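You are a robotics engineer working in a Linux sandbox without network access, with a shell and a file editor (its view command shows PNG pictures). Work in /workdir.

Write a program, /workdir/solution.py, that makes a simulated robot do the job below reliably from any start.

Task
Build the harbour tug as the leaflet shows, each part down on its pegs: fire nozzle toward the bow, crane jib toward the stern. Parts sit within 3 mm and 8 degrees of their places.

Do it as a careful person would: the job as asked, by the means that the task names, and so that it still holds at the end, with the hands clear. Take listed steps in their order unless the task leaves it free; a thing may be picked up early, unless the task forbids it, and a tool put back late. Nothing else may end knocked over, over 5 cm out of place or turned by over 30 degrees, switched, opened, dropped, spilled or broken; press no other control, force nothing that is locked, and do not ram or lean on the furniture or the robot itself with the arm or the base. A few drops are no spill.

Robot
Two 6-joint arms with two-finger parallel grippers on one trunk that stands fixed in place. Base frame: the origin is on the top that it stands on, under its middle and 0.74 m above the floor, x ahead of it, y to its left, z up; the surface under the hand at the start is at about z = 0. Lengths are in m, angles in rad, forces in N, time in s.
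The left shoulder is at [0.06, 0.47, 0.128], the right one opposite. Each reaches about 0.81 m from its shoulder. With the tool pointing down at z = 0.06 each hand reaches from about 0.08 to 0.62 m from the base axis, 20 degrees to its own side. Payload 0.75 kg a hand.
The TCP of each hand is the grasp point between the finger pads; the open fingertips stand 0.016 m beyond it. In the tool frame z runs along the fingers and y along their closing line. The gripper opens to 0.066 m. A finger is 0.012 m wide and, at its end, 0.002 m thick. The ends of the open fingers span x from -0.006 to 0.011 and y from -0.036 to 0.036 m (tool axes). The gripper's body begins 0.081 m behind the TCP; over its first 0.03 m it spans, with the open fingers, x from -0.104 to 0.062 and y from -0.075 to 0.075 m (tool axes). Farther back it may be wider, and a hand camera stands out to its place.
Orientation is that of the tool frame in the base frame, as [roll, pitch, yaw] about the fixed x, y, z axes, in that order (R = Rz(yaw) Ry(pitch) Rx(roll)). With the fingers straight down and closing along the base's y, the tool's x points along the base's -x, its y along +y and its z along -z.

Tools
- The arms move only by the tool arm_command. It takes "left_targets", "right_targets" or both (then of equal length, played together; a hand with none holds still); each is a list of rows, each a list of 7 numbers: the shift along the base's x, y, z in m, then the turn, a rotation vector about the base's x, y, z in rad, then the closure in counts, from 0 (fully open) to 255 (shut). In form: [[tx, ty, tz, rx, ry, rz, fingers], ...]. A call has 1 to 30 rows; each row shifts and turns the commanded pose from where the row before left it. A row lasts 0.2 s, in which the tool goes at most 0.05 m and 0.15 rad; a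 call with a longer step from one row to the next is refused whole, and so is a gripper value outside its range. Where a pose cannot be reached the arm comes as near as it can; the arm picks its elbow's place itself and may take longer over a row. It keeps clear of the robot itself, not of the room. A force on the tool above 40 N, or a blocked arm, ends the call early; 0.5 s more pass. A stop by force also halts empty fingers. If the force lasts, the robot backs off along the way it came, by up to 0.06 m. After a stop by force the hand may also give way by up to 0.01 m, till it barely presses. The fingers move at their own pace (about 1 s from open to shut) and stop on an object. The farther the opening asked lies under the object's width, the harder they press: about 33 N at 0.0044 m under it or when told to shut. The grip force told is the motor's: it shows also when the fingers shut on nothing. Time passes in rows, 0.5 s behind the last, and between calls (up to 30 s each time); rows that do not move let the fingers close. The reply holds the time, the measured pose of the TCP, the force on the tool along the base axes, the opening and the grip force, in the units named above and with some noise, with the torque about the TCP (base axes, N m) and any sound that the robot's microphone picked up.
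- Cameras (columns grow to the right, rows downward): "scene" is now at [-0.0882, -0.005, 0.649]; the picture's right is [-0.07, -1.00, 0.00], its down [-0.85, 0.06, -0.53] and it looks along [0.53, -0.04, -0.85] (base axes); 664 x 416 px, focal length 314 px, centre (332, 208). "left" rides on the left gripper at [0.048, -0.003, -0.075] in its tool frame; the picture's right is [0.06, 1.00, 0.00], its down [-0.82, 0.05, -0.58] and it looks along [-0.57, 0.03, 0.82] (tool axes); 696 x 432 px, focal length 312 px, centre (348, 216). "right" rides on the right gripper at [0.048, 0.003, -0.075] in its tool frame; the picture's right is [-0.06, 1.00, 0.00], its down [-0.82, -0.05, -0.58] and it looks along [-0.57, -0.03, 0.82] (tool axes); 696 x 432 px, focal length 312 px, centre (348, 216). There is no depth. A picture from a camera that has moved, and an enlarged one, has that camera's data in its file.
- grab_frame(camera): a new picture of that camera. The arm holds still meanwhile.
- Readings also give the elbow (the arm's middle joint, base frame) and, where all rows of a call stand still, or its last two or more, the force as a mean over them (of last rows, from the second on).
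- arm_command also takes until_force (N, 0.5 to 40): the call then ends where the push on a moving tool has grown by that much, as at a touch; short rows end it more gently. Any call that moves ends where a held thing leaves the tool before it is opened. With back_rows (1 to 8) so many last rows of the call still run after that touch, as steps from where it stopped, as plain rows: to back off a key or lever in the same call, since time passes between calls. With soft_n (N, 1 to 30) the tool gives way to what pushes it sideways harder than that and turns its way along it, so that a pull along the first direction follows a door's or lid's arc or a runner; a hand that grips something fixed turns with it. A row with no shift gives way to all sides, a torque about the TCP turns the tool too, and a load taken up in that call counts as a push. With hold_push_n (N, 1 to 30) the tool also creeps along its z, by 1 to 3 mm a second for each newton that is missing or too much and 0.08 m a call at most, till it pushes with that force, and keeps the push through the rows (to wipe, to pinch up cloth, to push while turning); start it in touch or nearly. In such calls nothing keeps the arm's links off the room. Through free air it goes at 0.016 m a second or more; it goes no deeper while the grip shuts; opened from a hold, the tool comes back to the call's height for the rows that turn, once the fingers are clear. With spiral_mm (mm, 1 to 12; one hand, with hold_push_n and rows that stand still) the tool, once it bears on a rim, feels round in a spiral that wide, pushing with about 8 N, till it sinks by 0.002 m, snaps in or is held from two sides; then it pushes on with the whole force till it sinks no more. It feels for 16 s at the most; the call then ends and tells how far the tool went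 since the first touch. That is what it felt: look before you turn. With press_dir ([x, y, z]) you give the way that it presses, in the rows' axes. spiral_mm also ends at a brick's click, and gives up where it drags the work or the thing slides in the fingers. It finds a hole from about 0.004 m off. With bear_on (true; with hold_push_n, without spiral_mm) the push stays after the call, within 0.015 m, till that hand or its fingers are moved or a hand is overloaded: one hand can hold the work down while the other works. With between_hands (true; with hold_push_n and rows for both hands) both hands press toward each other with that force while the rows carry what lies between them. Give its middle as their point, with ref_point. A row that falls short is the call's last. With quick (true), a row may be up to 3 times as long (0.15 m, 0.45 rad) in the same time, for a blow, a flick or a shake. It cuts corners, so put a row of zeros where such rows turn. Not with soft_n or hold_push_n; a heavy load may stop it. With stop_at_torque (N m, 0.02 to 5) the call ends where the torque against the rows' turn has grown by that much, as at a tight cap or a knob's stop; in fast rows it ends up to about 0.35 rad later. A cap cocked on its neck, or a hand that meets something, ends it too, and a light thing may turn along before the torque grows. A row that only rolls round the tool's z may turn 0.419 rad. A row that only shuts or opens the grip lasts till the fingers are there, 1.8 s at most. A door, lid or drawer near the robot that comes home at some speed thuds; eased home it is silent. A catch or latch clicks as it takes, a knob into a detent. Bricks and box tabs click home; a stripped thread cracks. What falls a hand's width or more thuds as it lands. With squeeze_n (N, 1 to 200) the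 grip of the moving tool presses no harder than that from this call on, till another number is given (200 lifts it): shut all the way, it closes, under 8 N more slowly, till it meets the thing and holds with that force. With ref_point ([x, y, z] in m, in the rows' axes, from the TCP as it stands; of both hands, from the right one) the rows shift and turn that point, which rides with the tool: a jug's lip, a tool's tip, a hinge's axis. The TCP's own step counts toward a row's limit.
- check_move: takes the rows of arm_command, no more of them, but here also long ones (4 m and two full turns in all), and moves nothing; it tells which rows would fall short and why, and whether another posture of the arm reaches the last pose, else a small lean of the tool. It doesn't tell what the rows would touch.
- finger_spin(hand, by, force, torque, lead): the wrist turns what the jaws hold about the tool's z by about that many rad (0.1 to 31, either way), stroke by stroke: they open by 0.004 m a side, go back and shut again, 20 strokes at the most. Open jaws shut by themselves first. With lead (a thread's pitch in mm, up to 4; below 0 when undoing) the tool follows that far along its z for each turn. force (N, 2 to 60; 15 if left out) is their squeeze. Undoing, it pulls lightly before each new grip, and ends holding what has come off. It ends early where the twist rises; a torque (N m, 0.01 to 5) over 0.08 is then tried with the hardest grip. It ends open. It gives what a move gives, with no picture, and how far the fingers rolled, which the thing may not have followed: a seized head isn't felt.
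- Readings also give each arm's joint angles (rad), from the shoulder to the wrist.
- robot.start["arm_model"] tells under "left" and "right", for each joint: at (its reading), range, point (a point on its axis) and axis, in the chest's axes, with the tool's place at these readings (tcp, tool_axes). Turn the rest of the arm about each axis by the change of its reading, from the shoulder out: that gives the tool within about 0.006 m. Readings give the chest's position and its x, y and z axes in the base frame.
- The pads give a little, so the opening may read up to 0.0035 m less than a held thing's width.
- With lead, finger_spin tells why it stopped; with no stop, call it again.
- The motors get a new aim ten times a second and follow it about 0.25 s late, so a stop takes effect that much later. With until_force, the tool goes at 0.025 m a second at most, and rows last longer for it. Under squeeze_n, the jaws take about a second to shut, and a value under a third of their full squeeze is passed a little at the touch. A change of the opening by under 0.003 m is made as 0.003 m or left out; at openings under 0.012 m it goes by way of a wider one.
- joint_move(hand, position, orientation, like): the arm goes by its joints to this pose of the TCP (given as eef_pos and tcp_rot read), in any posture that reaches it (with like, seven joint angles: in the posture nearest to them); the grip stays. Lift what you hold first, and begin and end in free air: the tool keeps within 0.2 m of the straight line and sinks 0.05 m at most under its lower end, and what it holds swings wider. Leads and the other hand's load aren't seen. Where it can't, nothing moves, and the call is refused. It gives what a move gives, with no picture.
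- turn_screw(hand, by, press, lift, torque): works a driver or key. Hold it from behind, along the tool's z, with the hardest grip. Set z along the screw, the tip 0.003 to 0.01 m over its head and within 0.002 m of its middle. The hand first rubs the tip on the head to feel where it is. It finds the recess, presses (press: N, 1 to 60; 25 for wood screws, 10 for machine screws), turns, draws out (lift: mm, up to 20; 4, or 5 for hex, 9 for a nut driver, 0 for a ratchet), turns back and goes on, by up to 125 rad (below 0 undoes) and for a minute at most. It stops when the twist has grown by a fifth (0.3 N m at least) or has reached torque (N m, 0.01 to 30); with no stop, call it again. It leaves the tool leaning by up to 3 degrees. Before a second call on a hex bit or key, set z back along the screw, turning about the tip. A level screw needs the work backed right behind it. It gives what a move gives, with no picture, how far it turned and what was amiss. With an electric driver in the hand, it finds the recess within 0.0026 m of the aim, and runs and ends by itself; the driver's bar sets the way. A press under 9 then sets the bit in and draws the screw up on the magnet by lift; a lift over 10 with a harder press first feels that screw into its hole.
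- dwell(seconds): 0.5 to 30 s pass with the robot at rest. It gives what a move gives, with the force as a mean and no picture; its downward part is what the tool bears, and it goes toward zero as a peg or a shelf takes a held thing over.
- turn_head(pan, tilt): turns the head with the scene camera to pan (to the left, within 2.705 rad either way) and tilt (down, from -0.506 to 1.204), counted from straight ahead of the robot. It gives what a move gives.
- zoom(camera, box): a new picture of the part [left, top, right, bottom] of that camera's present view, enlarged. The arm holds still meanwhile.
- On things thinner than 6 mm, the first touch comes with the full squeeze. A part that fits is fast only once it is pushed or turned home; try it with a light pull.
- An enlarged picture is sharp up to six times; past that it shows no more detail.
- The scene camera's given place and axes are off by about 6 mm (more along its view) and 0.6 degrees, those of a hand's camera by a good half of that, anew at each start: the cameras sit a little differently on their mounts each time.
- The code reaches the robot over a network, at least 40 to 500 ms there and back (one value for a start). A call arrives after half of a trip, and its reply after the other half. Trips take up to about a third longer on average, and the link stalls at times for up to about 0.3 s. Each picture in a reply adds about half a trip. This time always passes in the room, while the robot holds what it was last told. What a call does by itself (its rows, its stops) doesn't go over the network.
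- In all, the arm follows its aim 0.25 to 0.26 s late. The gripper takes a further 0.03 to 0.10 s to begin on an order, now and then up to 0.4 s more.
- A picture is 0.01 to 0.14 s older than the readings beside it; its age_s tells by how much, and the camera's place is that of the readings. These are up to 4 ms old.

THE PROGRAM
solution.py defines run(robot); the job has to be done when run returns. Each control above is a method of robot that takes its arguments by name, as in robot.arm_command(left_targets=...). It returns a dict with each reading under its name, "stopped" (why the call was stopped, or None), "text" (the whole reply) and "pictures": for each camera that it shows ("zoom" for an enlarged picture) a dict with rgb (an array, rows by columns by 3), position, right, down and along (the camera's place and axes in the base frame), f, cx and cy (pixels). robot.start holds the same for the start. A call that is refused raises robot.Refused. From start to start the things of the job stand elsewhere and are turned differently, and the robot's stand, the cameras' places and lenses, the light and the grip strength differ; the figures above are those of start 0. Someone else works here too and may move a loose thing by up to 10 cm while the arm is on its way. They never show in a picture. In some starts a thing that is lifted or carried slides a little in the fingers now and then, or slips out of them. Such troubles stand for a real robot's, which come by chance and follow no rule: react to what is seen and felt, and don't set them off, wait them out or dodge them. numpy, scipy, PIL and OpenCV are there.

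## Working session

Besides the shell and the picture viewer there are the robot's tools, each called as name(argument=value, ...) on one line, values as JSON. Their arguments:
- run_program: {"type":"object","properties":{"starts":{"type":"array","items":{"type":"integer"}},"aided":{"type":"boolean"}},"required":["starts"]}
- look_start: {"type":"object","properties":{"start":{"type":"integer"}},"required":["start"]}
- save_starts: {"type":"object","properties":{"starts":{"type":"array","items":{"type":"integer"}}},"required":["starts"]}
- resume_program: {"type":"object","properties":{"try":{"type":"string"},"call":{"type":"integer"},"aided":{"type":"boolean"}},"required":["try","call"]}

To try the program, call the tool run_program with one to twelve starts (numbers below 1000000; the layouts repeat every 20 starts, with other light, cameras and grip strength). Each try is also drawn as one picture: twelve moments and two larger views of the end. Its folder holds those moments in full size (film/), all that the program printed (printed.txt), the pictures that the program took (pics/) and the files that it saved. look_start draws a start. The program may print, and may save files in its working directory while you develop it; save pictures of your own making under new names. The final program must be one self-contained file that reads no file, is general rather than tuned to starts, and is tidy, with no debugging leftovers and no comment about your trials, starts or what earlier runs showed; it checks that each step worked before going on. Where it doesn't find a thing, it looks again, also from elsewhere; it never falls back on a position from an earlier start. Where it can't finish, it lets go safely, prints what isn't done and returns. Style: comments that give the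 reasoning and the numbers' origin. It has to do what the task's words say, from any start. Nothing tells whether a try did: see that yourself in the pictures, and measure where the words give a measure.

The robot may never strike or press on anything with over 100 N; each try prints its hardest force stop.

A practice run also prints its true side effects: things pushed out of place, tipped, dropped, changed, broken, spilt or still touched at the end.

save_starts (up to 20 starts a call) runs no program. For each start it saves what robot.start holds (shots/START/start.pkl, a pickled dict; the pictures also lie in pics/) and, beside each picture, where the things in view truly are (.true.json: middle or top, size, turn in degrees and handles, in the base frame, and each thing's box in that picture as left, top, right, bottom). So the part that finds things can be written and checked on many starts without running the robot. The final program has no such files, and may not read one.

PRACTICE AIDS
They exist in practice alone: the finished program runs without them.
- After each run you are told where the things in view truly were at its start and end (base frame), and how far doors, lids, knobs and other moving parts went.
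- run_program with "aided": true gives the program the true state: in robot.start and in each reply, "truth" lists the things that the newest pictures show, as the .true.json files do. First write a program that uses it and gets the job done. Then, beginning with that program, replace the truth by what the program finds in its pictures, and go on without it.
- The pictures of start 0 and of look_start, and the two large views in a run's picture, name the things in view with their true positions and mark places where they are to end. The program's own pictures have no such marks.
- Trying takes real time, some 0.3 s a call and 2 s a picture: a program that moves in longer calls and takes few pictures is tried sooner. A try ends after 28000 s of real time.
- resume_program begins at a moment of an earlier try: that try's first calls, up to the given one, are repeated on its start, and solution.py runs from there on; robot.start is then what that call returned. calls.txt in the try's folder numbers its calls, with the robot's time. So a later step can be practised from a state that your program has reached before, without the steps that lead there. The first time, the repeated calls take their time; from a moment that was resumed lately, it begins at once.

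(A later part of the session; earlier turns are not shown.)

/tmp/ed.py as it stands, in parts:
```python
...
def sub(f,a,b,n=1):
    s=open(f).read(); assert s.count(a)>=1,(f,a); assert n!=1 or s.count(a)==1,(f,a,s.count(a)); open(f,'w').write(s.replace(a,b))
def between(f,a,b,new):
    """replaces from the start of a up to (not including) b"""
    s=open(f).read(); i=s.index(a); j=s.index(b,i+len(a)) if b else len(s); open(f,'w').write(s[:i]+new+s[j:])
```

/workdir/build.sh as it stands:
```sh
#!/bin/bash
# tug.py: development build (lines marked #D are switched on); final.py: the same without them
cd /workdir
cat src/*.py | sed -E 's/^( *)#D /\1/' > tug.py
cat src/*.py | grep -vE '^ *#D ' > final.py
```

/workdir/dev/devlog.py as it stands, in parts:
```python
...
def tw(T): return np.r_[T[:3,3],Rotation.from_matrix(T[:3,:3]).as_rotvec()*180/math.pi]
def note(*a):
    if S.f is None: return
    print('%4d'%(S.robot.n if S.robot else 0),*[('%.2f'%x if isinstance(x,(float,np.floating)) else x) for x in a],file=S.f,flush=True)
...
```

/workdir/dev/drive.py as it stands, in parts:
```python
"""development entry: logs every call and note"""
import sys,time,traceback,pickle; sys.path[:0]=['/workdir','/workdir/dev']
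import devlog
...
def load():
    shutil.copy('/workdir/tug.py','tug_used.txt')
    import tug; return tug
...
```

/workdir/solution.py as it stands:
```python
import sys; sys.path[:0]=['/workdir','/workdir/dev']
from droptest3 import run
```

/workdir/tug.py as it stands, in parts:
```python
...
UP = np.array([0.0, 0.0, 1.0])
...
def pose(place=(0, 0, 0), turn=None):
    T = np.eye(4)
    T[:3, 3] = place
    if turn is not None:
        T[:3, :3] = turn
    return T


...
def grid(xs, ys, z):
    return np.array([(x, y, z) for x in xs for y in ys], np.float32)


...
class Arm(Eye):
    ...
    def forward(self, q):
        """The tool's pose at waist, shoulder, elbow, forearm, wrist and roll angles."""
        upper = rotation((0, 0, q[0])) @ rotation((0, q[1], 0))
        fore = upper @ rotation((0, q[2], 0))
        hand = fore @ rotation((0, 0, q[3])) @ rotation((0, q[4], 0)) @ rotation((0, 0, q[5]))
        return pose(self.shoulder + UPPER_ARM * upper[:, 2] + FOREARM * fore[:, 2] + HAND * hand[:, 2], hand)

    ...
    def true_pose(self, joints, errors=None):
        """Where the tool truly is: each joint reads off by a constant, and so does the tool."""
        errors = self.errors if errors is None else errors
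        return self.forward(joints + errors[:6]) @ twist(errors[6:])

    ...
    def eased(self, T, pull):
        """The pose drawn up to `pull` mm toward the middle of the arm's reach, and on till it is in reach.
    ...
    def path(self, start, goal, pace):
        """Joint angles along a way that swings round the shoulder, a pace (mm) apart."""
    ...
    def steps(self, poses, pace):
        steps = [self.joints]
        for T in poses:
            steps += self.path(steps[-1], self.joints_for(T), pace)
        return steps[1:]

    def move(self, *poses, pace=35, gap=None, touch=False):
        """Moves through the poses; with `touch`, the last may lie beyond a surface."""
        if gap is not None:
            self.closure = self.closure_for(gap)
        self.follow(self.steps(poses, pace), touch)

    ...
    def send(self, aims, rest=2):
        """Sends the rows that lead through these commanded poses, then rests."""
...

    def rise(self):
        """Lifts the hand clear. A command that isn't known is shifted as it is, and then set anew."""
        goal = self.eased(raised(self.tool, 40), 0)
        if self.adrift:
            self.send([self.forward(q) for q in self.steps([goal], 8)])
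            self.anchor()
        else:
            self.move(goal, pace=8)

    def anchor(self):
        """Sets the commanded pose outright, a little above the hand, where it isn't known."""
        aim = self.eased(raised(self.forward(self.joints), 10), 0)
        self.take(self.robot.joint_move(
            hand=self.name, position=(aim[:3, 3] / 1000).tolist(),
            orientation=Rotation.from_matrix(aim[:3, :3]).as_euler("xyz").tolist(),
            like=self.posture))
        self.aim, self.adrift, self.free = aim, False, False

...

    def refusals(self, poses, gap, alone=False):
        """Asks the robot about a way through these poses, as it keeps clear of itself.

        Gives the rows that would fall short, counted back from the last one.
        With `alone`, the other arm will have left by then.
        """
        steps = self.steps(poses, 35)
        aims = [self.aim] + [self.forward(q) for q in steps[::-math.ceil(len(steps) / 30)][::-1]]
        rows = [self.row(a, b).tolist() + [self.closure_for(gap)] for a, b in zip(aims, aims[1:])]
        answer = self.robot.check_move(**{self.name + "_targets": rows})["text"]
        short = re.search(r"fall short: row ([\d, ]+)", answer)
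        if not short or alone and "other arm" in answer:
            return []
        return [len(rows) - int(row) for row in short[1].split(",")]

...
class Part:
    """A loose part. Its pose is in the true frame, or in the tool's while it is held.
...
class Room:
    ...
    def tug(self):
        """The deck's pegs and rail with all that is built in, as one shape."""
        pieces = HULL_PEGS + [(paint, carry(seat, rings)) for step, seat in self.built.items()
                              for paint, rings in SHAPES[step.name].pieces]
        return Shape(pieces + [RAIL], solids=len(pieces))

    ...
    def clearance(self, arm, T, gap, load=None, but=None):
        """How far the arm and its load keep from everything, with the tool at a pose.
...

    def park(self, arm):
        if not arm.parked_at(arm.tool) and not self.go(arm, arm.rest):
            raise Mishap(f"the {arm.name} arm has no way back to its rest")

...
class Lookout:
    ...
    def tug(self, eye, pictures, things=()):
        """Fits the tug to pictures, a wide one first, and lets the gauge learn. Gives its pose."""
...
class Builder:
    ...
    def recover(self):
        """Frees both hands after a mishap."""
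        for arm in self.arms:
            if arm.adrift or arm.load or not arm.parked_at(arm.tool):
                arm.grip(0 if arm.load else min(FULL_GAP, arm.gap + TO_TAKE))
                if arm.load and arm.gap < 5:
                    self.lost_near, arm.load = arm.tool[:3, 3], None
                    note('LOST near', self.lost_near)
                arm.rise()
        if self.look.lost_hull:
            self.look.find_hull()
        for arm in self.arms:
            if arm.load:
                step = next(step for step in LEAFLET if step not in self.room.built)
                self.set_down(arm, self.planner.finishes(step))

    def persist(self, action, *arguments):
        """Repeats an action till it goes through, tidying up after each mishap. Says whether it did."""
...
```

```bash
cd /workdir; cat src/55_plan.py
```

```text
# --------------------------------------------------------------------------
# Planning: which hand takes a part, and how. A cost of 1 is that of a hand
# which leans by 30 degrees.
# --------------------------------------------------------------------------

LOOK = pose((0, 0, -58))    # from a grip back to where the hand looks; it clears the mast
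HOVER = 32                  # from this high the camera sees the peg past a small part
TO_TAKE, TO_LEAVE = 10, 7   # the fingers open by so much more than a part's width

# `tool` is the tool's pose in the part's frame, `shut` the same once the fingers have squared the part.
Hold = collections.namedtuple("Hold", "tool width cost shut", defaults=[None])
Pick = collections.namedtuple("Pick", "cost arm part turn hold direct")


def by_cost(option):
    return option[0]


def grip_pose(height, yaw, lean, aside=0, skew=0, cant=0):
    """The tool's pose with its fingertips so high on a part, and so far aside of its middle.

    The hand turns (in degrees) about the pads' middle, 4 mm behind the 10 mm wide tips.
    """
    height += 4 * abs(math.cos(lean * DEG)) + 5 * abs(math.sin(lean * DEG))
    pads = upright(0, 0, height, yaw * DEG) @ upright(aside, 0, 0, skew * DEG)
    return pads @ pose(turn=rotation((cant * DEG, 0, 0)) @ rotation((0, lean * DEG, 0))) @ DOWN @ inverse(PADS)


def lean_of(tool):
    return math.atan2(tool[2, 0], -tool[2, 2])


def overlean(lean):
    """How far a lean goes beyond those at which the hand's camera or its box meet the table."""
    return lean - np.clip(lean, -48 * DEG, 38 * DEG)


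def end_to_end(tool):
    """Whether a hand closes on a part's top and bottom, so that it can only lay it on its side."""
    return abs(tool[2, 1]) > 0.7


def laying(name, tool):
    """How to lay down a part that is held end to end, as (cost, stance).

    One that is longer than the fingers' opening needs its width level for the next grip.
    """
    long = np.ptp(SHAPES[name].corners[:, 0]) > FULL_GAP
    return min((((tilt_of(T @ tool @ DOWN) / (20 * DEG)) ** 2 + 10 * long * abs(T[2, 1]), T)
                for T in (stance @ turn for stance in stances(name) for turn in turns(name))), key=by_cost)


def righting(name, tool):
    """The cost of standing up a part that is held so."""
    if end_to_end(tool):
        return 14 + laying(name, tool)[0]
    return (abs(lean_of(tool)) / 20 + abs(overlean(lean_of(tool))) / 6) / DEG


def sides(name):
    """The yaws of a hand that closes along a part's axes, each with the part's width that way."""
    return [(90 * quarter, GRIPS[name][2 - quarter % 2]) for quarter in range(4 if name in ONE_WAY else 2)]


@functools.lru_cache(maxsize=None)
def holds(name):
    """The ways to hold a part squarely by two faces."""
    return [Hold(grip_pose(GRIPS[name][0], yaw, lean), width, (lean / 30) ** 2 + width / 100)
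            for yaw, width in sides(name) if width for lean in (0, 15, -15, 30, -30, 42, -42)]


def in_fingers(shape, tool, *beyond):
    """The tool's y of those points of a part that fingers would close on, were they so much longer."""
    x, y, z = carry(inverse(tool), shape.cloud).T
    # A finger widens by 0.28 mm a side for each mm from its tip.
    abreast = np.abs(x - TIP_X) < 8 + 0.28 * (TIP_REACH - z)
    return [y[abreast & (z < TIP_REACH + more)] for more in beyond]


@functools.lru_cache(maxsize=1)
def pinches(name):
    """Awkward holds: askew for a part in a tight place, and from the side or below for a fallen one.

    The fingers turn the part as they shut, or else hold it by two corners.
    """
    shape, low, found = SHAPES[name], GRIPS[name][0], []
    leans, skews = (0, 10, -10, 20, -20, 30, -30, 38, -38, 48), (0, 8, -8, 15, -15, 30, -30, 45, -45)
    askew = itertools.product((low, low + 3), leans, [0], skews, range(-16, 17, 8))
    by_an_end = itertools.product((low, low + 4), leans, BOTH, skews, [0])
    fallen = itertools.product({0, 2, low + 3}, [*range(48, 181, 6), *range(-48, -180, -6)], [0], [0], [0])
    for (height, lean, end, skew, cant), (yaw, square) in itertools.product([*askew, *by_an_end, *fallen], sides(name)):
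        height += ((square or 0) + TO_TAKE) / 2 * abs(math.sin(cant * DEG))
        half = shape.pieces[0][1][0, :, yaw // 90 % 2].max()
        aside = end * min(20, half - 3)
        tool = grip_pose(height, yaw, lean, aside, skew, cant)
        between, gripped = in_fingers(shape, tool, 2, -3)
        width = 2 * np.abs(between).max(initial=0)
        if width + TO_LEAVE < FULL_GAP and height + 3 < shape.high[2] and len(gripped):
            cost = (2 + righting(name, tool) + abs(skew) / 15 + abs(cant) / 5
                    + abs(end) + abs(height - low) / 10 + abs(width - (square or 0)) / 5)
            # A finger squeezes the part out if it comes round its end, or hardly reaches down to its side.
            beyond = abs(end) * max(0, abs(aside) + width / 2 * abs(math.sin(skew * DEG)) + 2 - half)
            cost += beyond / 1.5 + (np.ptp(between) - np.ptp(gripped)) / 4
            found.append(Hold(tool, width, cost, grip_pose(height, yaw, lean, aside)))
    return sorted(found, key=lambda hold: hold.cost)


@functools.lru_cache(maxsize=1)
def grabs(name):
    """Last resorts, which only fetch a part out of a corner: along any axis, anywhere on its body or by a peg."""
    shape, found = SHAPES[name], []
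    pegs = [rings for paint, rings in shape.pieces if paint == "peg"]
    # The pads' middle keeps 5 mm inside the body, or 5 mm above a peg's foot.
    places = [np.unique(np.linspace(low + 5, high - 5, int(high - low) // 30 * 2 + 3))
              for low, high in zip(shape.pieces[0][1].min((0, 1)), shape.pieces[0][1].max((0, 1)))]
    tilts = list(itertools.product((0, 12, -12, 24, -24), (0, 15, -15)))
    ways = [(axis, place, tilts, 8) for axis in range(3)
            for place in itertools.product(*places[:axis], [(0, 0, shape.middle[2])[axis]], *places[axis + 1:])]
    ways += [(axis, rings[0].mean(0) + 5 * UP, tilts[:1], 12) for axis in range(2) for rings in pegs]
    for (axis, place, tilts, least), spin in itertools.product(ways, range(0, 360, 15)):
        pads = pose(place, np.roll(np.eye(3), axis - 1, 0) @ rotation((0, spin * DEG, 0)))
        shut = pads @ inverse(PADS)
        least += righting(name, shut) + np.linalg.norm(place - shape.middle) / 15
        for cant, skew in tilts:
            tool = pads @ twist((0, 0, 0, cant * DEG, 0, skew * DEG)) @ inverse(PADS)
            between, gripped = in_fingers(shape, tool, 0.5, -3)
            width = 2 * np.abs(between).max(initial=0)
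            # The gripper's body begins 74 mm behind the TCP.
            if (9 < width < FULL_GAP - TO_LEAVE and len(gripped)
                    and carry(inverse(tool), shape.corners)[:, 2].min() > -60):
                cost = least + abs(skew) / 10 + abs(cant) / 5 + (width - np.ptp(gripped)) / 3
                found.append(Hold(tool, width, cost, shut))
            elif cant == skew == 0:
                break
    return found


class Planner:
    def __init__(self, room):
        self.room = room
        self.mishaps = collections.Counter()

    def cost(self, arm, poses, gap, but=None):
        """What it costs to work at the first pose, coming by way of the others."""
        if not all(arm.reaches(T) for T in poses):
            return math.inf
        space = min(self.room.clearance(arm, T, gap, but=but) for T in poses)
        if space <= 0 or not arm.admits(poses[0], gap):
            return math.inf
        return arm.strain(poses[0]) + max(0, 2.5 - space)

    def on_table(self, arm, T, hold, but=None):
        return self.cost(arm, [T, T @ pose((0, 0, -25)), T @ LOOK], hold.width + TO_TAKE, but)

    def seatings(self, arm, step, tool, width, but=None):
        """The turns with which a held part can be set on its pegs, as (cost, turn), best first.

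        The fingertips may come down to the deck: they are tried 2 mm higher.
        """
        seat = self.room.gauge.hull @ self.room.seat(step)
        gap = width + TO_LEAVE - 2
        found = [(self.cost(arm, [raised(seat @ turn @ tool, h) for h in (2, 15, HOVER)], gap, but), turn)
                 for turn in turns(step.name)]
        return sorted((item for item in found if item[0] < math.inf), key=by_cost)

    def finishes(self, step, but=None):
        """The hands and holds with which a step can be done, as (cost, arm, hold), best first."""
        found = [(cost + hold.cost, arm, hold) for arm in self.room.arms for hold in holds(step.name)
                 for cost, _ in self.seatings(arm, step, hold.tool, hold.width, but)[:1]]
        if not found:
            raise Impasse(f"no hand can reach the place of the {step.name}")
        return sorted(found, key=by_cost)

    def choices(self, parts, finishes):
        """The picks for a step, best first. One that isn't direct needs a stopover, which costs about 4."""
        name, relay = parts[0].name, 4 + finishes[0][0]
        ways = [(*finish, True) for finish in finishes]
        ways += [(relay + hold.cost, arm, hold, False)
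                 for hold in holds(name) + pinches(name) + grabs(name) for arm in self.room.arms]
        picks = []
        for least, arm, hold, direct in sorted(ways, key=by_cost):
            while picks and picks[0].cost <= least:
                yield picks.pop(0)
            for part, turn in itertools.product(parts, turns(name)):
                cost = least + self.on_table(arm, part.pose @ turn @ hold.tool, hold, part)
                if cost < math.inf:
                    cost += self.mishaps[name, arm.name, hold.width, hold.cost]
                    picks = sorted([*picks, Pick(cost, arm, part, turn, hold, direct)], key=by_cost)
        yield from picks

    def blame(self, pick):
        """Makes a hold that went wrong dearer, so that the next try is another."""
        self.mishaps[pick.part.name, pick.arm.name, pick.hold.width, pick.hold.cost] += 1

    def stopovers(self, arm, finishes):
        """Tool poses that set the held part on the table for one of the finishes, best first.

        It is stood as upright as the hand can lean. If it may then fall back
        on its side, the place is chosen for a better grip on it there.
        """
        name, tool = arm.load.name, inverse(arm.load.pose)
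        shape, tilt = SHAPES[name], overlean(lean_of(tool))
        tipped = [pose(turn=rotation(-angle * tool[:3, 1])) for angle in (tilt, math.copysign(math.pi / 2, tilt))]
        stance, lying = (raised(T, -carry(T, shape.corners)[:, 2].min()) for T in tipped)
        if end_to_end(tool):
            stance = lying = laying(name, tool)[1]
        if not stands(stance):
            laid = [hold._replace(tool=lying @ turn @ hold.tool) for hold in pinches(name) for turn in turns(name)]
            finishes = [(hold.cost, other, hold) for hold in laid for other in self.room.arms
                        if abs(hold.tool[2, 1]) < 0.1 and abs(overlean(lean_of(hold.tool))) < DEG] or finishes
        hold, options = Hold(stance @ tool, arm.gap + 1, 0), []
        for spot in grid(range(90, 500, 30), range(-300, 301, 30), 0):
            if self.room.space_round(spot[None] + (0, 0, 8), np.zeros(1)) > 28:
                for place in (upright(*spot, yaw) for yaw in np.arange(12) * math.pi / 6):
                    strain = arm.strain(place @ hold.tool)
                    if strain < math.inf:
                        cost, other, after = min(((more + other.strain(place @ after.tool), other, after)
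                                                  for more, other, after in finishes[:8]), key=by_cost)
                        options.append((strain + cost, place, other, after))
        # Tight places are kept for last, and so are those that need another stopover.
        kept = []
        for _, place, other, after in sorted(options, key=by_cost):
            if len(kept) < 60 and self.room.space_round(carry(place, shape.cloud), np.zeros(len(shape.cloud))) > 20:
                T, later = place @ hold.tool, place @ after.tool
                cost = self.on_table(arm, T, hold)
                if cost < math.inf:
                    cost += min(10, self.on_table(other, later, after))
                    if cost < arm.strain(T) + min(9, other.strain(later)) + 0.1:
                        yield T
                    else:
                        kept.append((cost, T))
        yield from (T for _, T in sorted(kept, key=by_cost))
```

```bash
cd /workdir; cat > /tmp/e.py <<'EOF'
import sys; sys.path[:0]=['/workdir/dev']
from ed import *
f='src/40_arm.py'
between(f,'    def rise(self):','    def anchor(self):','''    def creep(self, goal):
        """Moves slowly to a pose nearby. A command that isn't known is shifted as it is, and then set anew."""
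        if self.adrift:
            self.send([self.forward(q) for q in self.steps([goal], 8)])
            self.anchor()
        else:
            self.move(goal, pace=8)

''')
sub(f,'def refusals(self, poses, gap, alone=False):','def refusals(self, poses, gap, alone=False, pace=35):')
sub(f,'        steps = self.steps(poses, 35)\n        aims','        steps = self.steps(poses, pace)\n        aims')
f='src/50_room.py'
sub(f,'    def park(self, arm):','''    def lift(self, arm):
        """Lifts a hand clear. Where the robot's own body bars that, it takes the roomiest way aside."""
        def space(goal):
            return np.mean([self.clearance(arm, arm.true_pose(q), arm.gap, arm.load) for q in arm.steps([goal], 8)])

        up, *aside = (arm.eased(pose(shift) @ arm.tool, 0)
                      for shift in [40 * UP, *grid((-30, 0, 30), (-30, 0, 30), (8, 30))])
        if arm.refusals([up], arm.gap, pace=8):
            allowed = [goal for goal in aside if not arm.refusals([goal], arm.gap, pace=8)]
            up = max(allowed, key=space, default=up)
            #D note('   aside', len(allowed), tw(up - arm.tool + np.eye(4)))
        arm.creep(up)

    def park(self, arm):''')
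sub('src/70_build.py','                arm.rise()','                self.lift(arm)'.replace('self.lift','self.room.lift'))
EOF
./py /tmp/e.py; cat dev/ed.py; grep -n "def grid" -A6 src/10_geometry.py; ./build.sh; grep -n "def creep" -B3 -A12 tug.py; cat dev/drive.py; cat runs/027_start179/printed.txt | head -20
```

```text
import re
def sub(f,a,b,n=1):
    s=open(f).read(); assert s.count(a)>=1,(f,a); assert n!=1 or s.count(a)==1,(f,a,s.count(a)); open(f,'w').write(s.replace(a,b))
def between(f,a,b,new):
    """replaces from the start of a up to (not including) b"""
    s=open(f).read(); i=s.index(a); j=s.index(b,i+len(a)) if b else len(s); open(f,'w').write(s[:i]+new+s[j:])
1350-                note('   STOP', self.text)
1351-                raise Mishap(f"the {self.name} arm was stopped: {self.stopped}")
1352-
1353:    def creep(self, goal):
1354-        """Moves slowly to a pose nearby. A command that isn't known is shifted as it is, and then set anew."""
1355-        if self.adrift:
1356-            self.send([self.forward(q) for q in self.steps([goal], 8)])
1357-            self.anchor()
1358-        else:
1359-            self.move(goal, pace=8)
1360-
1361-    def anchor(self):
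1362-        """Sets the commanded pose outright, a little above the hand, where it isn't known."""
1363-        aim = self.eased(raised(self.forward(self.joints), 10), 0)
1364-        self.take(self.robot.joint_move(
1365-            hand=self.name, position=(aim[:3, 3] / 1000).tolist(),
"""development entry: logs every call and note"""
import sys,time,traceback,pickle; sys.path[:0]=['/workdir','/workdir/dev']
import devlog
from base import Rec
import importlib.util, shutil, os
def load():
    shutil.copy('/workdir/tug.py','tug_used.txt')
    import tug; return tug
def run(robot0,what=None):
    import cv2,resource; cv2.setNumThreads(1)
    tug=load(); robot=Rec(robot0); devlog.S.robot=robot; devlog.S.f=open('notes.txt','w'); devlog.S.kept=[]; t=time.time()
    try: (what or tug.run)(robot)
    except Exception: devlog.note(traceback.format_exc()); print(traceback.format_exc()[-600:])
    finally: robot.save(); pickle.dump(devlog.S.kept,open('kept.pkl','wb')); devlog.note('real',time.time()-t,'cpu',time.process_time(),'MB',resource.getrusage(0).ru_maxrss/1e3); print('calls',robot.n,'real %.0f'%(time.time()-t))
Setback: test drop of the deckhouse.
Setback: test drop of the wheelhouse.
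Setback: the right arm was stopped: out of reach.
Setback: the right arm was stopped: out of reach.
Setback: the right arm was stopped: out of reach.
Setback: the right arm was stopped: out of reach.
Setback: the right arm was stopped: out of reach.
Setback: the right arm was stopped: out of reach.
Setback: the right arm was stopped: out of reach.
Setback: the right arm was stopped: out of reach.
Setback: the right arm was stopped: out of reach.
Setback: the right arm was stopped: out of reach.
Setback: the right arm was stopped: out of reach.
Setback: the right arm was stopped: out of reach.
Setback: the right arm was stopped: out of reach.
Setback: the right arm was stopped: out of reach.
Setback: the right arm was stopped: out of reach.
Setback: the right arm was stopped: out of reach.
Setback: the right arm was stopped: out of reach.
Setback: the right arm was stopped: out of reach.
```

```bash
cd /workdir; grep -n "grid" src/10_geometry.py; sed -n 1,60p dev/base.py; cat > dev/escape.py <<'EOF'
"""development only: frees a hand that stands at the edge of the robot's own body"""
import sys,pickle; sys.path[:0]=['/workdir','/workdir/dev']
import drive, devlog
def what(robot):
    import tug, numpy as np
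    robot.start.setdefault('pictures',{})
    for cam in ('left','right','scene'): robot.start['pictures'][cam]=robot.grab_frame(camera=cam)['pictures'][cam]
    b=tug.Builder(robot)
    kept=pickle.load(open('/workdir/runs/027_start179/kept.pkl','rb'))
    room=[k for k in kept if 'room' in k[:2]][0][-1]
    b.gauge.state[:]=room['state']; b.gauge.hull=room['hull']; b.room.cards=room['cards']; b.room.wall=room['wall']
    b.room.loose=[tug.Part(n,T) for n,T in room['loose'] if n not in ('deckhouse','wheelhouse')]
    b.upset=True
    print(b.persist(b.room.park_both))
def run(robot): drive.run(robot,what)
EOF
./py - <<'EOF'
import pickle
k=pickle.load(open('/workdir/runs/027_start179/kept.pkl','rb'))
print([ (type(x), x[:2] if isinstance(x,tuple) else None) for x in k[:3]]); print(set(x[1] if isinstance(x[1],str) else x[0] for x in k))
EOF
cat src/45_gauge.py | sed -n 1,70p
```

```text
import numpy as np, pickle, json, time
from scipy.spatial.transform import Rotation as Rot
def Rz(a): return Rot.from_euler('z',a).as_matrix()
DOWN=np.diag([-1.,1,-1])
def proj(p,P):
    d=np.atleast_2d(P)-p['position']; z=d@p['along']
    return np.stack([p['cx']+p['f']*(d@p['right'])/z, p['cy']+p['f']*(d@p['down'])/z],-1)
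def ground(p,u,v,z=0):
    d=p['along']+p['right']*(u-p['cx'])/p['f']+p['down']*(v-p['cy'])/p['f']
    return p['position']+d*(z-p['position'][2])/d[2]
class Rec:
    """records every call"""
    def __init__(s,robot):
        s.r=robot; s.log=[]; s.n=0; s.start=robot.start; s.Refused=robot.Refused; s.tag=None
        s.log.append(dict(n=0,name='start',kw={},res=s.strip(robot.start)))
    def strip(s,r):
        o={k:v for k,v in r.items() if k!='pictures'}
        o['pictures']={c:{k:v for k,v in p.items() if k!='rgb'} for c,p in r.get('pictures',{}).items()}
        return o
    def __getattr__(s,name):
        f=getattr(s.r,name)
        def g(**kw):
            s.n+=1; t0=time.time()
            try: r=f(**kw)
            except s.Refused as e:
                s.log.append(dict(n=s.n,name=name,kw=kw,res=None,err=str(e),tag=s.tag)); raise
            s.log.append(dict(n=s.n,name=name,kw=kw,res=s.strip(r),tag=s.tag,t0=t0,t1=time.time())); return r
        return g
    def save(s): pickle.dump(s.log,open('log.pkl','wb'))
def zoom_at(robot,cam,p,P,k):
    h,w=p['rgb'].shape[:2]; u,v=proj(p,P)[0]; a,b=w/k/2,h/k/2
    u=np.clip(u,a,w-a); v=np.clip(v,b,h-b)
    return robot.zoom(camera=cam,box=[float(u-a),float(v-b),float(u+a),float(v+b)])
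def jm(robot,hand,P,R,like=None):
    kw={} if like is None else dict(like=like)
    return robot.joint_move(hand=hand,position=[float(x) for x in P],orientation=[float(x) for x in Rot.from_matrix(R).as_euler('xyz')],**kw)
[(<class 'dict'>, None)]
class Head(Eye):
    """The scene camera."""

    name = "scene"
    TIMES, RANGE = 4, 1200

    def __init__(self, robot):
        self.robot = robot
        self.wide = Picture(robot.start["pictures"]["scene"])
        self.errors = np.zeros(6)

    @property
    def camera(self):
        return self.wide.read @ twist(self.errors)

    def turn(self, pan):
        self.robot.turn_head(pan=pan, tilt=0.95)
        self.shoot()


class Gauge:
    """A Kalman filter that uses the hull as a gauge for both arms and the head.

    Each sight of the hull tells where it stands and how far the joints and
    cameras read off.
    """

    def __init__(self, left, right, head):
        self.state = np.zeros(34)
        left.errors, right.errors, head.errors, self.place = np.split(self.state, [12, 24, 30])
        self.place[2] = DECK_HEIGHT
        arm = [1.2 * DEG] * 3 + [2.5 * DEG] * 3 + [1.0] * 3 + [0.3 * DEG] * 3
        self.doubt = np.diag(np.array(arm + arm + [5, 5, 8] + [0.6 * DEG] * 3 + [0, 0, 0.1, 0]) ** 2)

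    @property
    def hull(self):
        return upright(*self.place)

    def loosen(self, mm, degrees):
        """Allows for the hull having been pushed about this much."""
        for k, sigma in ((30, mm), (31, mm), (33, degrees * DEG)):
            self.doubt[k, k] += sigma ** 2

    def expect(self, eye, slack):
        """The hull's pose in a camera's frame, its covariance and its slopes to the state.

        The slack (mm) is what constant errors don't explain of the camera's place.
        """
        guess = inverse(eye.camera) @ self.hull
        slopes = np.zeros((6, len(self.state)))
        for k in range(len(self.state)):
            self.state[k] += 1e-4
            slopes[:, k] = untwist(inverse(guess) @ inverse(eye.camera) @ self.hull) / 1e-4
            self.state[k] -= 1e-4
        shift = adjoint(inverse(guess))
        return guess, slopes @ self.doubt @ slopes.T + shift @ spread(slack, slack / 3) @ shift.T, slopes

    def learn(self, expected, fit):
        guess, doubt, slopes = expected
        gain = self.doubt @ slopes.T @ np.linalg.inv(doubt)
        self.state += gain @ untwist(inverse(guess) @ fit.T)
        self.doubt -= gain @ (doubt - fit.doubt) @ gain.T

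Traceback (most recent call last):
  File "<stdin>", line 3, in <module>
  File "<stdin>", line 3, in <genexpr>
KeyError: 1
```

```bash
cd /workdir; grep -n "def grid" -A4 src/*.py; ./py - <<'EOF'
import pickle
k=pickle.load(open('/workdir/runs/027_start179/kept.pkl','rb'))
print([list(x.keys()) for x in k])
EOF
sed -i "s/room=\[k for k in kept if 'room' in k\[:2\]\]\[0\]\[-1\]/room=kept[0]/; s/; b.gauge.hull=room\['hull'\]//" dev/escape.py
printf "import sys; sys.path[:0]=['/workdir','/workdir/dev']\nfrom escape import run\n" > solution.py
```

```text
src/36_scan.py:1:def grid(xs, ys, z):
src/36_scan.py-2-    return np.array([(x, y, z) for x in xs for y in ys], np.float32)
src/36_scan.py-3-
src/36_scan.py-4-
src/36_scan.py-5-def scan(level, picture, camera, inner, outer, places, yaws):
[['kind', 'n', 'hull', 'cards', 'wall', 'loose', 'state']]
```

resume_program(try="027_start179", call=324)

```text
start 179: the program ran to its end; ended at 853 s after 13 calls; force stops 0; side effects: none; picture: runs/028_start179/film.png
truly, at the start (base frame, m): tug hull middle [0.301, -0.24, 0.037], turned -90.0 degrees; deckhouse middle [0.189, 0.054, 0.017], turned 34.0 degrees; towing winch middle [0.385, -0.618, 0.015], turned 95.0 degrees; towing post middle [0.202, 0.175, 0.014], turned 55.0 degrees; deck hatch middle [0.164, -0.672, 0.006], turned 77.0 degrees; anchor windlass middle [0.375, 0.173, 0.012], turned 130.0 degrees; capstan middle [0.392, -0.18, 0.011], turned -94.0 degrees; bollard middle [0.337, 0.113, 0.01], turned 161.0 degrees; bollard middle [0.412, -0.505, 0.01], turned 60.0 degrees; life raft middle [0.238, -0.499, 0.011], turned -3.0 degrees; life raft middle [0.424, -0.136, 0.011], turned -39.0 degrees; lifeboat middle [0.349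, -0.719, 0.012], turned 138.0 degrees; crane post middle [0.363, 0.236, 0.022], turned -20.0 degrees; crane jib middle [0.154, -0.164, 0.012], turned 39.0 degrees; smoke stack middle [0.321, -0.022, 0.02], turned -98.0 degrees; smoke stack middle [0.225, -0.606, 0.02], turned -38.0 degrees
truly, at the end (base frame, m): tug hull middle [0.301, -0.24, 0.037], turned -90.0 degrees; deckhouse middle [0.301, -0.27, 0.083], turned -90.0 degrees; towing winch middle [0.385, -0.618, 0.015], turned 95.0 degrees; towing post middle [0.202, 0.175, 0.014], turned 55.0 degrees; deck hatch middle [0.164, -0.672, 0.006], turned 77.0 degrees; anchor windlass middle [0.375, 0.173, 0.012], turned 130.0 degrees; bollard middle [0.337, 0.113, 0.01], turned 161.0 degrees; bollard middle [0.412, -0.505, 0.01], turned 60.0 degrees; life raft middle [0.238, -0.499, 0.011], turned -3.0 degrees; life raft middle [0.424, -0.136, 0.011], turned -39.0 degrees; crane post middle [0.363, 0.236, 0.022], turned -20.0 degrees; crane jib middle [0.154, -0.164, 0.012], turned 39.0 degrees; smoke stack middle [0.321, -0.022, 0.02], turned -98.0 degrees; smoke stack middle [0.225, -0.606, 0.02], turned -38.0 degrees; wheelhouse middle [0.178, -0.37, 0.017], turned 105.0 degrees; wheelhouse roof middle [0.402, -0.344, 0.009], turned 119.0 degrees
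Setback: setting an array element with a sequence. The requested array has an inhomogeneous shape after 2 dimensions. The detected shape was (9, 3) + inhomogeneous part..
Setback: setting an array element with a sequence. The requested array has an inhomogeneous shape after 2 dimensions. The detected shape was (9, 3) + inhomogeneous part..
Setback: setting an array element with a sequence. The requested array has an inhomogeneous shape after 2 dimensions. The detected shape was (9, 3) + inhomogeneous part..
Setback: setting an array element with a sequence. The requested array has an inhomogeneous shape after 2 dimensions. The detected shape was (9, 3) + inhomogeneous part..
Setback: setting an array element with a sequence. The requested array has an inhomogeneous shape after 2 dimensions. The detected shape was (9, 3) + inhomogeneous part..
Setback: setting an array element with a sequence. The requested array has an inhomogeneous shape after 2 dimensions. The detected shape was (9, 3) + inhomogeneous part..
Setback: setting an array element with a sequence. The requested array has an inhomogeneous shape after 2 dimensions. The detected shape was (9, 3) + inhomogeneous part..
Setback: setting an array element with a sequence. The requested array has an inhomogeneous shape after 2 dimensions. The detected shape was (9, 3) + inhomogeneous part..
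Setback: setting an array element with a sequence. The requested array has an inhomogeneous shape after 2 dimensions. The detected shape was (9, 3) + inhomogeneous part..
Setback: setting an array element with a sequence. The requested array has an inhomogeneous shape after 2 dimensions. The detected shape was (9, 3) + inhomogeneous part..
False
calls 13 real 12
```

```bash
cd /workdir; cat > /tmp/e.py <<'EOF'
import sys; sys.path[:0]=['/workdir/dev']
from ed import *
f='src/50_room.py'
between(f,'        up, *aside = (arm.eased','        if arm.refusals([up]','''        shifts = [40 * UP, *itertools.product((-30, 0, 30), (-30, 0, 30), (8, 30))]
        up, *aside = (arm.eased(pose(shift) @ arm.tool, 0) for shift in shifts)
''')
EOF
./py /tmp/e.py; ./build.sh
```

```text
(no output)
```

resume_program(try="027_start179", call=324)

```text
start 179: the program ran to its end; ended at 867 s after 18 calls; force stops 0; side effects: none; picture: runs/029_start179/film.png
truly, at the start (base frame, m): tug hull middle [0.301, -0.24, 0.037], turned -90.0 degrees; deckhouse middle [0.189, 0.054, 0.017], turned 34.0 degrees; towing winch middle [0.385, -0.618, 0.015], turned 95.0 degrees; towing post middle [0.202, 0.175, 0.014], turned 55.0 degrees; deck hatch middle [0.164, -0.672, 0.006], turned 77.0 degrees; anchor windlass middle [0.375, 0.173, 0.012], turned 130.0 degrees; capstan middle [0.392, -0.18, 0.011], turned -94.0 degrees; bollard middle [0.337, 0.113, 0.01], turned 161.0 degrees; bollard middle [0.412, -0.505, 0.01], turned 60.0 degrees; life raft middle [0.238, -0.499, 0.011], turned -3.0 degrees; life raft middle [0.424, -0.136, 0.011], turned -39.0 degrees; lifeboat middle [0.349, -0.719, 0.012], turned 138.0 degrees; crane post middle [0.363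, 0.236, 0.022], turned -20.0 degrees; crane jib middle [0.154, -0.164, 0.012], turned 39.0 degrees; smoke stack middle [0.321, -0.022, 0.02], turned -98.0 degrees; smoke stack middle [0.225, -0.606, 0.02], turned -38.0 degrees
truly, at the end (base frame, m): tug hull middle [0.301, -0.24, 0.037], turned -90.0 degrees; deckhouse middle [0.301, -0.27, 0.083], turned -90.0 degrees; towing winch middle [0.385, -0.618, 0.015], turned 95.0 degrees; towing post middle [0.202, 0.175, 0.014], turned 55.0 degrees; anchor windlass middle [0.375, 0.173, 0.012], turned 130.0 degrees; capstan middle [0.392, -0.18, 0.011], turned -94.0 degrees; bollard middle [0.337, 0.113, 0.01], turned 161.0 degrees; bollard middle [0.412, -0.505, 0.01], turned 60.0 degrees; life raft middle [0.238, -0.499, 0.011], turned -3.0 degrees; life raft middle [0.424, -0.136, 0.011], turned -39.0 degrees; lifeboat middle [0.349, -0.719, 0.012], turned 138.0 degrees; crane post middle [0.363, 0.236, 0.022], turned -20.0 degrees; crane jib middle [0.154, -0.164, 0.012], turned 39.0 degrees; smoke stack middle [0.321, -0.022, 0.02], turned -98.0 degrees; smoke stack middle [0.225, -0.606, 0.02], turned -38.0 degrees; fire nozzle middle [0.121, -0.238, 0.013], turned 116.0 degrees
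True
calls 18 real 21
```

```bash
cd /workdir; cut -c1-200 runs/029_start179/notes.txt; cat runs/029_start179/calls.txt | tail -18; ./py - <<'EOF'
import pickle
L=pickle.load(open('/workdir/runs/029_start179/log.pkl','rb'))
for c in L:
    if c['name']=='check_move': print(c['n'], c['res']['text'][:300].replace('\n',' | '))
    elif c['res'] and 'right_eef_pos' in c['res']: print(c['n'],c['name'],c['res']['right_eef_pos'],c['res']['right_opening'])
EOF
```

```text
  11    route left grade 0 height 371.58 pull 0
  13    route right grade 0 height 119.70 pull 0
  18 real 21.04 cpu 0.57 MB 102.68
325 839.1 s grab_frame
326 839.5 s grab_frame
327 839.8 s grab_frame
328 841.3 s arm_command
329 841.5 s check_move
330 843.9 s arm_command
331 844.9 s joint_move
332 846.4 s arm_command
333 846.6 s check_move
334 848.8 s arm_command
335 850.0 s joint_move
336 850.2 s check_move
337 851.8 s arm_command
338 852.2 s check_move
339 853.6 s arm_command
340 860.3 s arm_command
341 865.9 s arm_command
342 867.2 s arm_command
0 start [0.1598, -0.3649, 0.0478] 0.0504
4 arm_command [0.1598, -0.3644, 0.0478] 0.0504
5 every row is in reach
6 arm_command [0.1597, -0.3641, 0.0482] 0.0504
7 joint_move [0.1597, -0.364, 0.0482] 0.0504
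8 arm_command [0.1597, -0.3638, 0.0483] 0.0605
9 every row is in reach
10 arm_command [0.1582, -0.3626, 0.085] 0.0605
11 joint_move [0.1619, -0.2999, 0.0925] 0.0605
12 every row is in reach
13 arm_command [0.162, -0.2994, 0.0926] 0.0605
14 every row is in reach
15 arm_command [0.1619, -0.2936, 0.1219] 0.0605
16 arm_command [0.2363, -0.3536, 0.2425] 0.0605
17 arm_command [0.2705, -0.4191, 0.3307] 0.0605
18 arm_command [0.2717, -0.4187, 0.3307] 0.0605
```

```bash
cd /workdir; ./py - <<'EOF'
import pickle, numpy as np
np.set_printoptions(precision=4,suppress=True,linewidth=200)
L=pickle.load(open('/workdir/runs/027_start179/log.pkl','rb'))
for c in L:
    if 321<c['n']<331 and c['name']=='arm_command':
        print(c['n'],c['res']['right_eef_pos']); print(np.array(c['kw']['right_targets']))
L=pickle.load(open('/workdir/runs/029_start179/log.pkl','rb'))
for c in L:
    if c['n'] in(8,10): print(c['n']); print(np.array(c['kw']['right_targets']))
EOF
```

```text
322 [0.158, -0.3578, 0.049]
[[ 0.0035 -0.0034 -0.0001  0.0177 -0.0048  0.0001 61.    ]
 [ 0.0031 -0.0047 -0.0024 -0.0013 -0.0029 -0.0003 61.    ]
 [ 0.0029 -0.0047 -0.0024 -0.0014 -0.0025 -0.0002 61.    ]
 [ 0.0027 -0.0048 -0.0024 -0.0014 -0.0022 -0.0001 61.    ]
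 [ 0.0024 -0.0048 -0.0024 -0.0015 -0.0018 -0.0001 61.    ]
 [ 0.0022 -0.0049 -0.0023 -0.0015 -0.0014 -0.     61.    ]
 [ 0.      0.      0.      0.      0.      0.     61.    ]
 [ 0.      0.      0.      0.      0.      0.     61.    ]]
323 [0.1673, -0.3704, 0.0429]
[[ 0.0019 -0.0042 -0.0039 -0.0157  0.     -0.0003 61.    ]
 [ 0.002  -0.0032 -0.0016 -0.0004 -0.0013 -0.0003 61.    ]
 [ 0.0019 -0.0033 -0.0016 -0.0004 -0.0011 -0.0002 61.    ]
 [ 0.0018 -0.0033 -0.0016 -0.0004 -0.0009 -0.0002 61.    ]
 [ 0.0017 -0.0033 -0.0016 -0.0004 -0.0007 -0.0002 61.    ]
 [ 0.0016 -0.0033 -0.0016 -0.0004 -0.0005 -0.0002 61.    ]
 [ 0.      0.      0.      0.      0.      0.     61.    ]
 [ 0.      0.      0.      0.      0.      0.     61.    ]]
324 [0.1599, -0.3649, 0.0479]
[[-0.0029  0.0043  0.002   0.0009  0.0014 -0.0001 61.    ]
 [-0.0031  0.0042  0.002   0.0009  0.0018 -0.     61.    ]
 [-0.0033  0.0041  0.002   0.0008  0.0022  0.0001 61.    ]
 [ 0.      0.      0.      0.      0.      0.     61.    ]
 [ 0.      0.      0.      0.      0.      0.     61.    ]]
325 [0.1596, -0.3647, 0.0479]
[[ 0.  0.  0.  0.  0.  0. 23.]
 [ 0.  0.  0.  0.  0.  0. 23.]
 [ 0.  0.  0.  0.  0.  0. 23.]]
326 [0.1596, -0.3644, 0.048]
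[[ 0.0015 -0.0069  0.0068 -0.0169 -0.0019 -0.0024 23.    ]
 [-0.0001  0.      0.0079  0.0001  0.0013  0.0005 23.    ]
 [-0.0001  0.      0.0079  0.0001  0.0014  0.0002 23.    ]
 [-0.0001  0.      0.0079  0.0002  0.0016 -0.0001 23.    ]
 [-0.0001  0.      0.0079  0.0002  0.0018 -0.0004 23.    ]
 [ 0.      0.      0.      0.      0.      0.     23.    ]
 [ 0.      0.      0.      0.      0.      0.     23.    ]]
327 [0.1595, -0.365, 0.0487]
[[0. 0. 0. 0. 0. 0. 0.]
 [0. 0. 0. 0. 0. 0. 0.]
 [0. 0. 0. 0. 0. 0. 0.]]
328 [0.1595, -0.365, 0.0489]
[[-0.0002 -0.0006  0.0086 -0.0018 -0.0006 -0.0009  0.    ]
 [-0.0001  0.      0.0079  0.0001  0.0013  0.0005  0.    ]
 [-0.0001  0.      0.0079  0.0001  0.0014  0.0002  0.    ]
 [-0.0001  0.      0.0079  0.0002  0.0016 -0.0001  0.    ]
 [-0.0001  0.      0.0079  0.0002  0.0018 -0.0004  0.    ]
 [ 0.      0.      0.      0.      0.      0.      0.    ]
 [ 0.      0.      0.      0.      0.      0.      0.    ]]
329 [0.1595, -0.3649, 0.049]
[[0. 0. 0. 0. 0. 0. 0.]
 [0. 0. 0. 0. 0. 0. 0.]
 [0. 0. 0. 0. 0. 0. 0.]]
330 [0.1595, -0.3648, 0.049]
[[-0.0001  0.0001  0.008   0.0001  0.0011  0.0009  0.    ]
 [-0.0001  0.      0.0079  0.0001  0.0013  0.0005  0.    ]
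 [-0.0001  0.      0.0079  0.0001  0.0014  0.0002  0.    ]
 [-0.0001  0.      0.0079  0.0002  0.0016 -0.0001  0.    ]
 [-0.0001  0.      0.0079  0.0002  0.0018 -0.0004  0.    ]
 [ 0.      0.      0.      0.      0.      0.      0.    ]
 [ 0.      0.      0.      0.      0.      0.      0.    ]]
8
[[ 0.  0.  0.  0.  0.  0. 23.]
 [ 0.  0.  0.  0.  0.  0. 23.]
 [ 0.  0.  0.  0.  0.  0. 23.]]
10
[[-0.0002  0.0011  0.0084  0.0014  0.0037  0.0018 23.    ]
 [-0.0001  0.      0.0079  0.0001  0.0012  0.0005 23.    ]
 [-0.0001  0.      0.0079  0.0001  0.0014  0.0002 23.    ]
 [-0.0001  0.      0.0079  0.0002  0.0015 -0.0001 23.    ]
 [-0.0001  0.      0.0079  0.0002  0.0017 -0.0004 23.    ]
 [ 0.      0.      0.      0.      0.      0.     23.    ]
 [ 0.      0.      0.      0.      0.      0.     23.    ]]
```

resume_program(try="027_start179", call=330)

```text
start 179: the program ran to its end; ended at 879 s after 36 calls; force stops 0; side effects: none; picture: runs/030_start179/film.png
truly, at the start (base frame, m): tug hull middle [0.301, -0.24, 0.037], turned -90.0 degrees; deckhouse middle [0.189, 0.054, 0.017], turned 34.0 degrees; towing winch middle [0.385, -0.618, 0.015], turned 95.0 degrees; towing post middle [0.202, 0.175, 0.014], turned 55.0 degrees; deck hatch middle [0.164, -0.672, 0.006], turned 77.0 degrees; anchor windlass middle [0.375, 0.173, 0.012], turned 130.0 degrees; capstan middle [0.392, -0.18, 0.011], turned -94.0 degrees; bollard middle [0.337, 0.113, 0.01], turned 161.0 degrees; bollard middle [0.412, -0.505, 0.01], turned 60.0 degrees; life raft middle [0.238, -0.499, 0.011], turned -3.0 degrees; life raft middle [0.424, -0.136, 0.011], turned -39.0 degrees; lifeboat middle [0.349, -0.719, 0.012], turned 138.0 degrees; crane post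 middle [0.363, 0.236, 0.022], turned -20.0 degrees; crane jib middle [0.154, -0.164, 0.012], turned 39.0 degrees; smoke stack middle [0.321, -0.022, 0.02], turned -98.0 degrees; smoke stack middle [0.225, -0.606, 0.02], turned -38.0 degrees
truly, at the end (base frame, m): tug hull middle [0.301, -0.24, 0.037], turned -90.0 degrees; deckhouse middle [0.301, -0.27, 0.083], turned -90.0 degrees; towing winch middle [0.385, -0.618, 0.015], turned 95.0 degrees; towing post middle [0.202, 0.175, 0.014], turned 55.0 degrees; anchor windlass middle [0.375, 0.173, 0.012], turned 130.0 degrees; capstan middle [0.392, -0.18, 0.011], turned -94.0 degrees; bollard middle [0.337, 0.113, 0.01], turned 161.0 degrees; bollard middle [0.412, -0.505, 0.01], turned 60.0 degrees; life raft middle [0.238, -0.499, 0.011], turned -3.0 degrees; life raft middle [0.424, -0.136, 0.011], turned -39.0 degrees; lifeboat middle [0.349, -0.719, 0.012], turned 138.0 degrees; crane post middle [0.363, 0.236, 0.022], turned -20.0 degrees; crane jib middle [0.154, -0.164, 0.012], turned 39.0 degrees; smoke stack middle [0.321, -0.022, 0.02], turned -98.0 degrees; smoke stack middle [0.225, -0.606, 0.02], turned -38.0 degrees; fire nozzle middle [0.121, -0.238, 0.013], turned 116.0 degrees
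True
calls 36 real 26
```

```bash
cd /workdir; cut -c1-200 runs/030_start179/notes.txt; ./py - <<'EOF'
import pickle
L=pickle.load(open('/workdir/runs/030_start179/log.pkl','rb'))
for c in L:
    if c['name']=='check_move': print(c['n'], c['res']['text'][:200].replace('\n',' | '))
    elif c['res'] and 'right_eef_pos' in c['res']: print(c['n'],c['name'],c['res']['right_eef_pos'],c['res']['right_opening'])
EOF
(./py dev/mock.py 0 1 2 3 4 5 6 7 8 9 > /tmp/m0.txt 2>&1 &) ; ./py dev/mock.py 10 11 12 13 14 15 16 17 18 19 > /tmp/m1.txt 2>&1; sleep 20; tail -n 12 /tmp/m0.txt /tmp/m1.txt | cut -c1-200
```

```text
  27    aside 9 [ 0. 30. 30.  0.  0.  0.]
  29    route left grade 0 height 372.66 pull 0
  31    route right grade 0 height 112.37 pull 0
  36 real 26.18 cpu 0.86 MB 94.32
0 start [0.1595, -0.3646, 0.049] 0.0655
4 arm_command [0.1595, -0.3645, 0.0492] 0.0655
5 every row is in reach
6 arm_command [0.1595, -0.3643, 0.0493] 0.0655
7 joint_move [0.1595, -0.3643, 0.0493] 0.0655
8 arm_command [0.1595, -0.3642, 0.0494] 0.0655
9 right hand would fall short: row 1, 2, 3, 4, 5 (row 1: the arm would meet the robot's body; short by 0.009 m and 0.0 rad; no clear posture reaches the last pose from here; it does with the tool turned
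10 right hand would fall short: row 1, 2, 3, 4, 5, 6 (row 1: the arm would meet the robot's body; short by 0.007 m and 0.0 rad; no clear posture reaches the last pose from here)
11 right hand would fall short: row 1, 2, 3, 4, 5, 6, 7 (row 1: the arm would meet the robot's body; short by 0.008 m and 0.0 rad; no clear posture reaches the last pose from here)
12 right hand would fall short: row 1, 2, 3, 4, 5, 6, 7, 8, 9 (row 1: the arm would meet the robot's body; short by 0.004 m and 0.0 rad; no clear posture reaches the last pose from here; it does with the
13 right hand would fall short: row 1, 2, 3, 4, 5, 6, 7, 8, 9 (row 1: the arm would meet the robot's body; short by 0.005 m and 0.0 rad; no clear posture reaches the last pose from here; it does with the
14 every row is in reach
15 every row is in reach
16 right hand would fall short: row 1, 2, 4, 5, 6, 7, 9 (row 1: the arm would meet the robot's body; short by 0.003 m and 0.0 rad; no clear posture reaches the last pose from here)
17 right hand would fall short: row 1, 2, 3, 4, 5, 6, 7, 8 (row 1: the arm would meet the robot's body; short by 0.006 m and 0.0 rad; no clear posture reaches the last pose from here)
18 right hand would fall short: row 1 (row 1: the arm would meet the robot's body; short by 0.009 m and 0.0 rad; no clear posture reaches the last pose from here; it does with the tool turned by [0.07, 0
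19 right hand would fall short: row 1, 2, 3, 4 (row 1: the arm would meet the robot's body; short by 0.008 m and 0.0 rad; no clear posture reaches the last pose from here; it does with the tool turned by
20 every row is in reach
21 every row is in reach
22 right hand would fall short: row 4, 5, 10, 11, 13 (row 4: the arm would meet the robot's body; short by 0.003 m and 0.0 rad; no clear posture reaches the last pose from here)
23 every row is in reach
24 every row is in reach
25 every row is in reach
26 every row is in reach
27 every row is in reach
28 arm_command [0.1597, -0.3355, 0.0773] 0.0655
29 joint_move [0.1611, -0.3001, 0.0853] 0.0655
30 every row is in reach
31 arm_command [0.1611, -0.2994, 0.0853] 0.0655
32 every row is in reach
33 arm_command [0.1634, -0.2951, 0.114] 0.0655
34 arm_command [0.2368, -0.3536, 0.2401] 0.0655
35 arm_command [0.2718, -0.4191, 0.3302] 0.0655
36 arm_command [0.2715, -0.4194, 0.3299] 0.0655
==> /tmp/m0.txt <==
0 cpu 40 moves 396 asks 355 anchor windlass:l4.4>r0.3
1 cpu 41 moves 405 asks 64 mast:r9.5*>r0.1; radar:l4.4>r0.2
2 cpu 47 moves 432 asks 184 wheelhouse:l7.5*>r0.4; mast:l4.3>r0.1; radar:l4.3>r0.1
3 cpu 37 moves 391 asks 72 radar:l4.3>r0.2
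4 cpu 67 moves 470 asks 477 bollard:l8.9*>r0.1; bollard:l4.6>r0.1; deck hatch:r3.7; lifeboat:r15.0*>r1.8; deckhouse:l5.0>r0.5; crane jib:l4.3>r0.1; radar:l4.3>r0.1
5 cpu 36 moves 368 asks 137 radar:l3.2
6 cpu 39 moves 372 asks 131 smoke stack:l3.1; radar:r3.4
7 cpu 51 moves 418 asks 157 deck hatch:r4.5>l0.3; smoke stack:r7.2*>l0.3
8 cpu 43 moves 392 asks 124 deck hatch:r4.9>l0.3; roof:r3.8
9 cpu 51 moves 445 asks 103 deckhouse:l5.0>r0.7; crane jib:l4.3>r0.1; smoke stack:l4.4>r0.2; radar:l4.3>r0.1

==> /tmp/m1.txt <==
10 cpu 37 moves 416 asks 74 mast:l4.3>r0.1; radar:l4.3>r0.1
11 cpu 42 moves 431 asks 88 anchor windlass:l4.4>r0.2; life raft:l4.6>r0.1; smoke stack:r4.1; radar:l4.3>r0.1
12 cpu 38 moves 366 asks 223 anchor windlass:r3.1; smoke stack:l4.2
13 cpu 39 moves 406 asks 134 lifeboat:r10.3*>r1.8; crane jib:l4.3>r0.2; smoke stack:l4.2
14 cpu 44 moves 422 asks 243 deck hatch:r4.6>l0.3; fire nozzle:r9.8*>r0.1; radar:l4.3>r0.2
15 cpu 42 moves 391 asks 171 mast:l3.1; radar:l4.3>r0.1
16 cpu 42 moves 392 asks 108 deckhouse:l5.1>r0.5; fire nozzle:r7.9*>r0.1; smoke stack:r4.1
17 cpu 63 moves 442 asks 131 life raft:l6.2>l0.6; crane jib:l12.0*>l0.4; mast:l4.4>r0.1; radar:l4.3>r0.1
18 cpu 57 moves 456 asks 83 deckhouse:l5.0>r0.5; crane jib:l4.3>r0.2; smoke stack:r9.7*>r0.2; mast:l4.5>r0.1; radar:l4.3>r0.1
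19 cpu 46 moves 418 asks 66 anchor windlass:l4.4>r0.2; crane post:l4.3>r0.1; smoke stack:r4.4>r0.2
```

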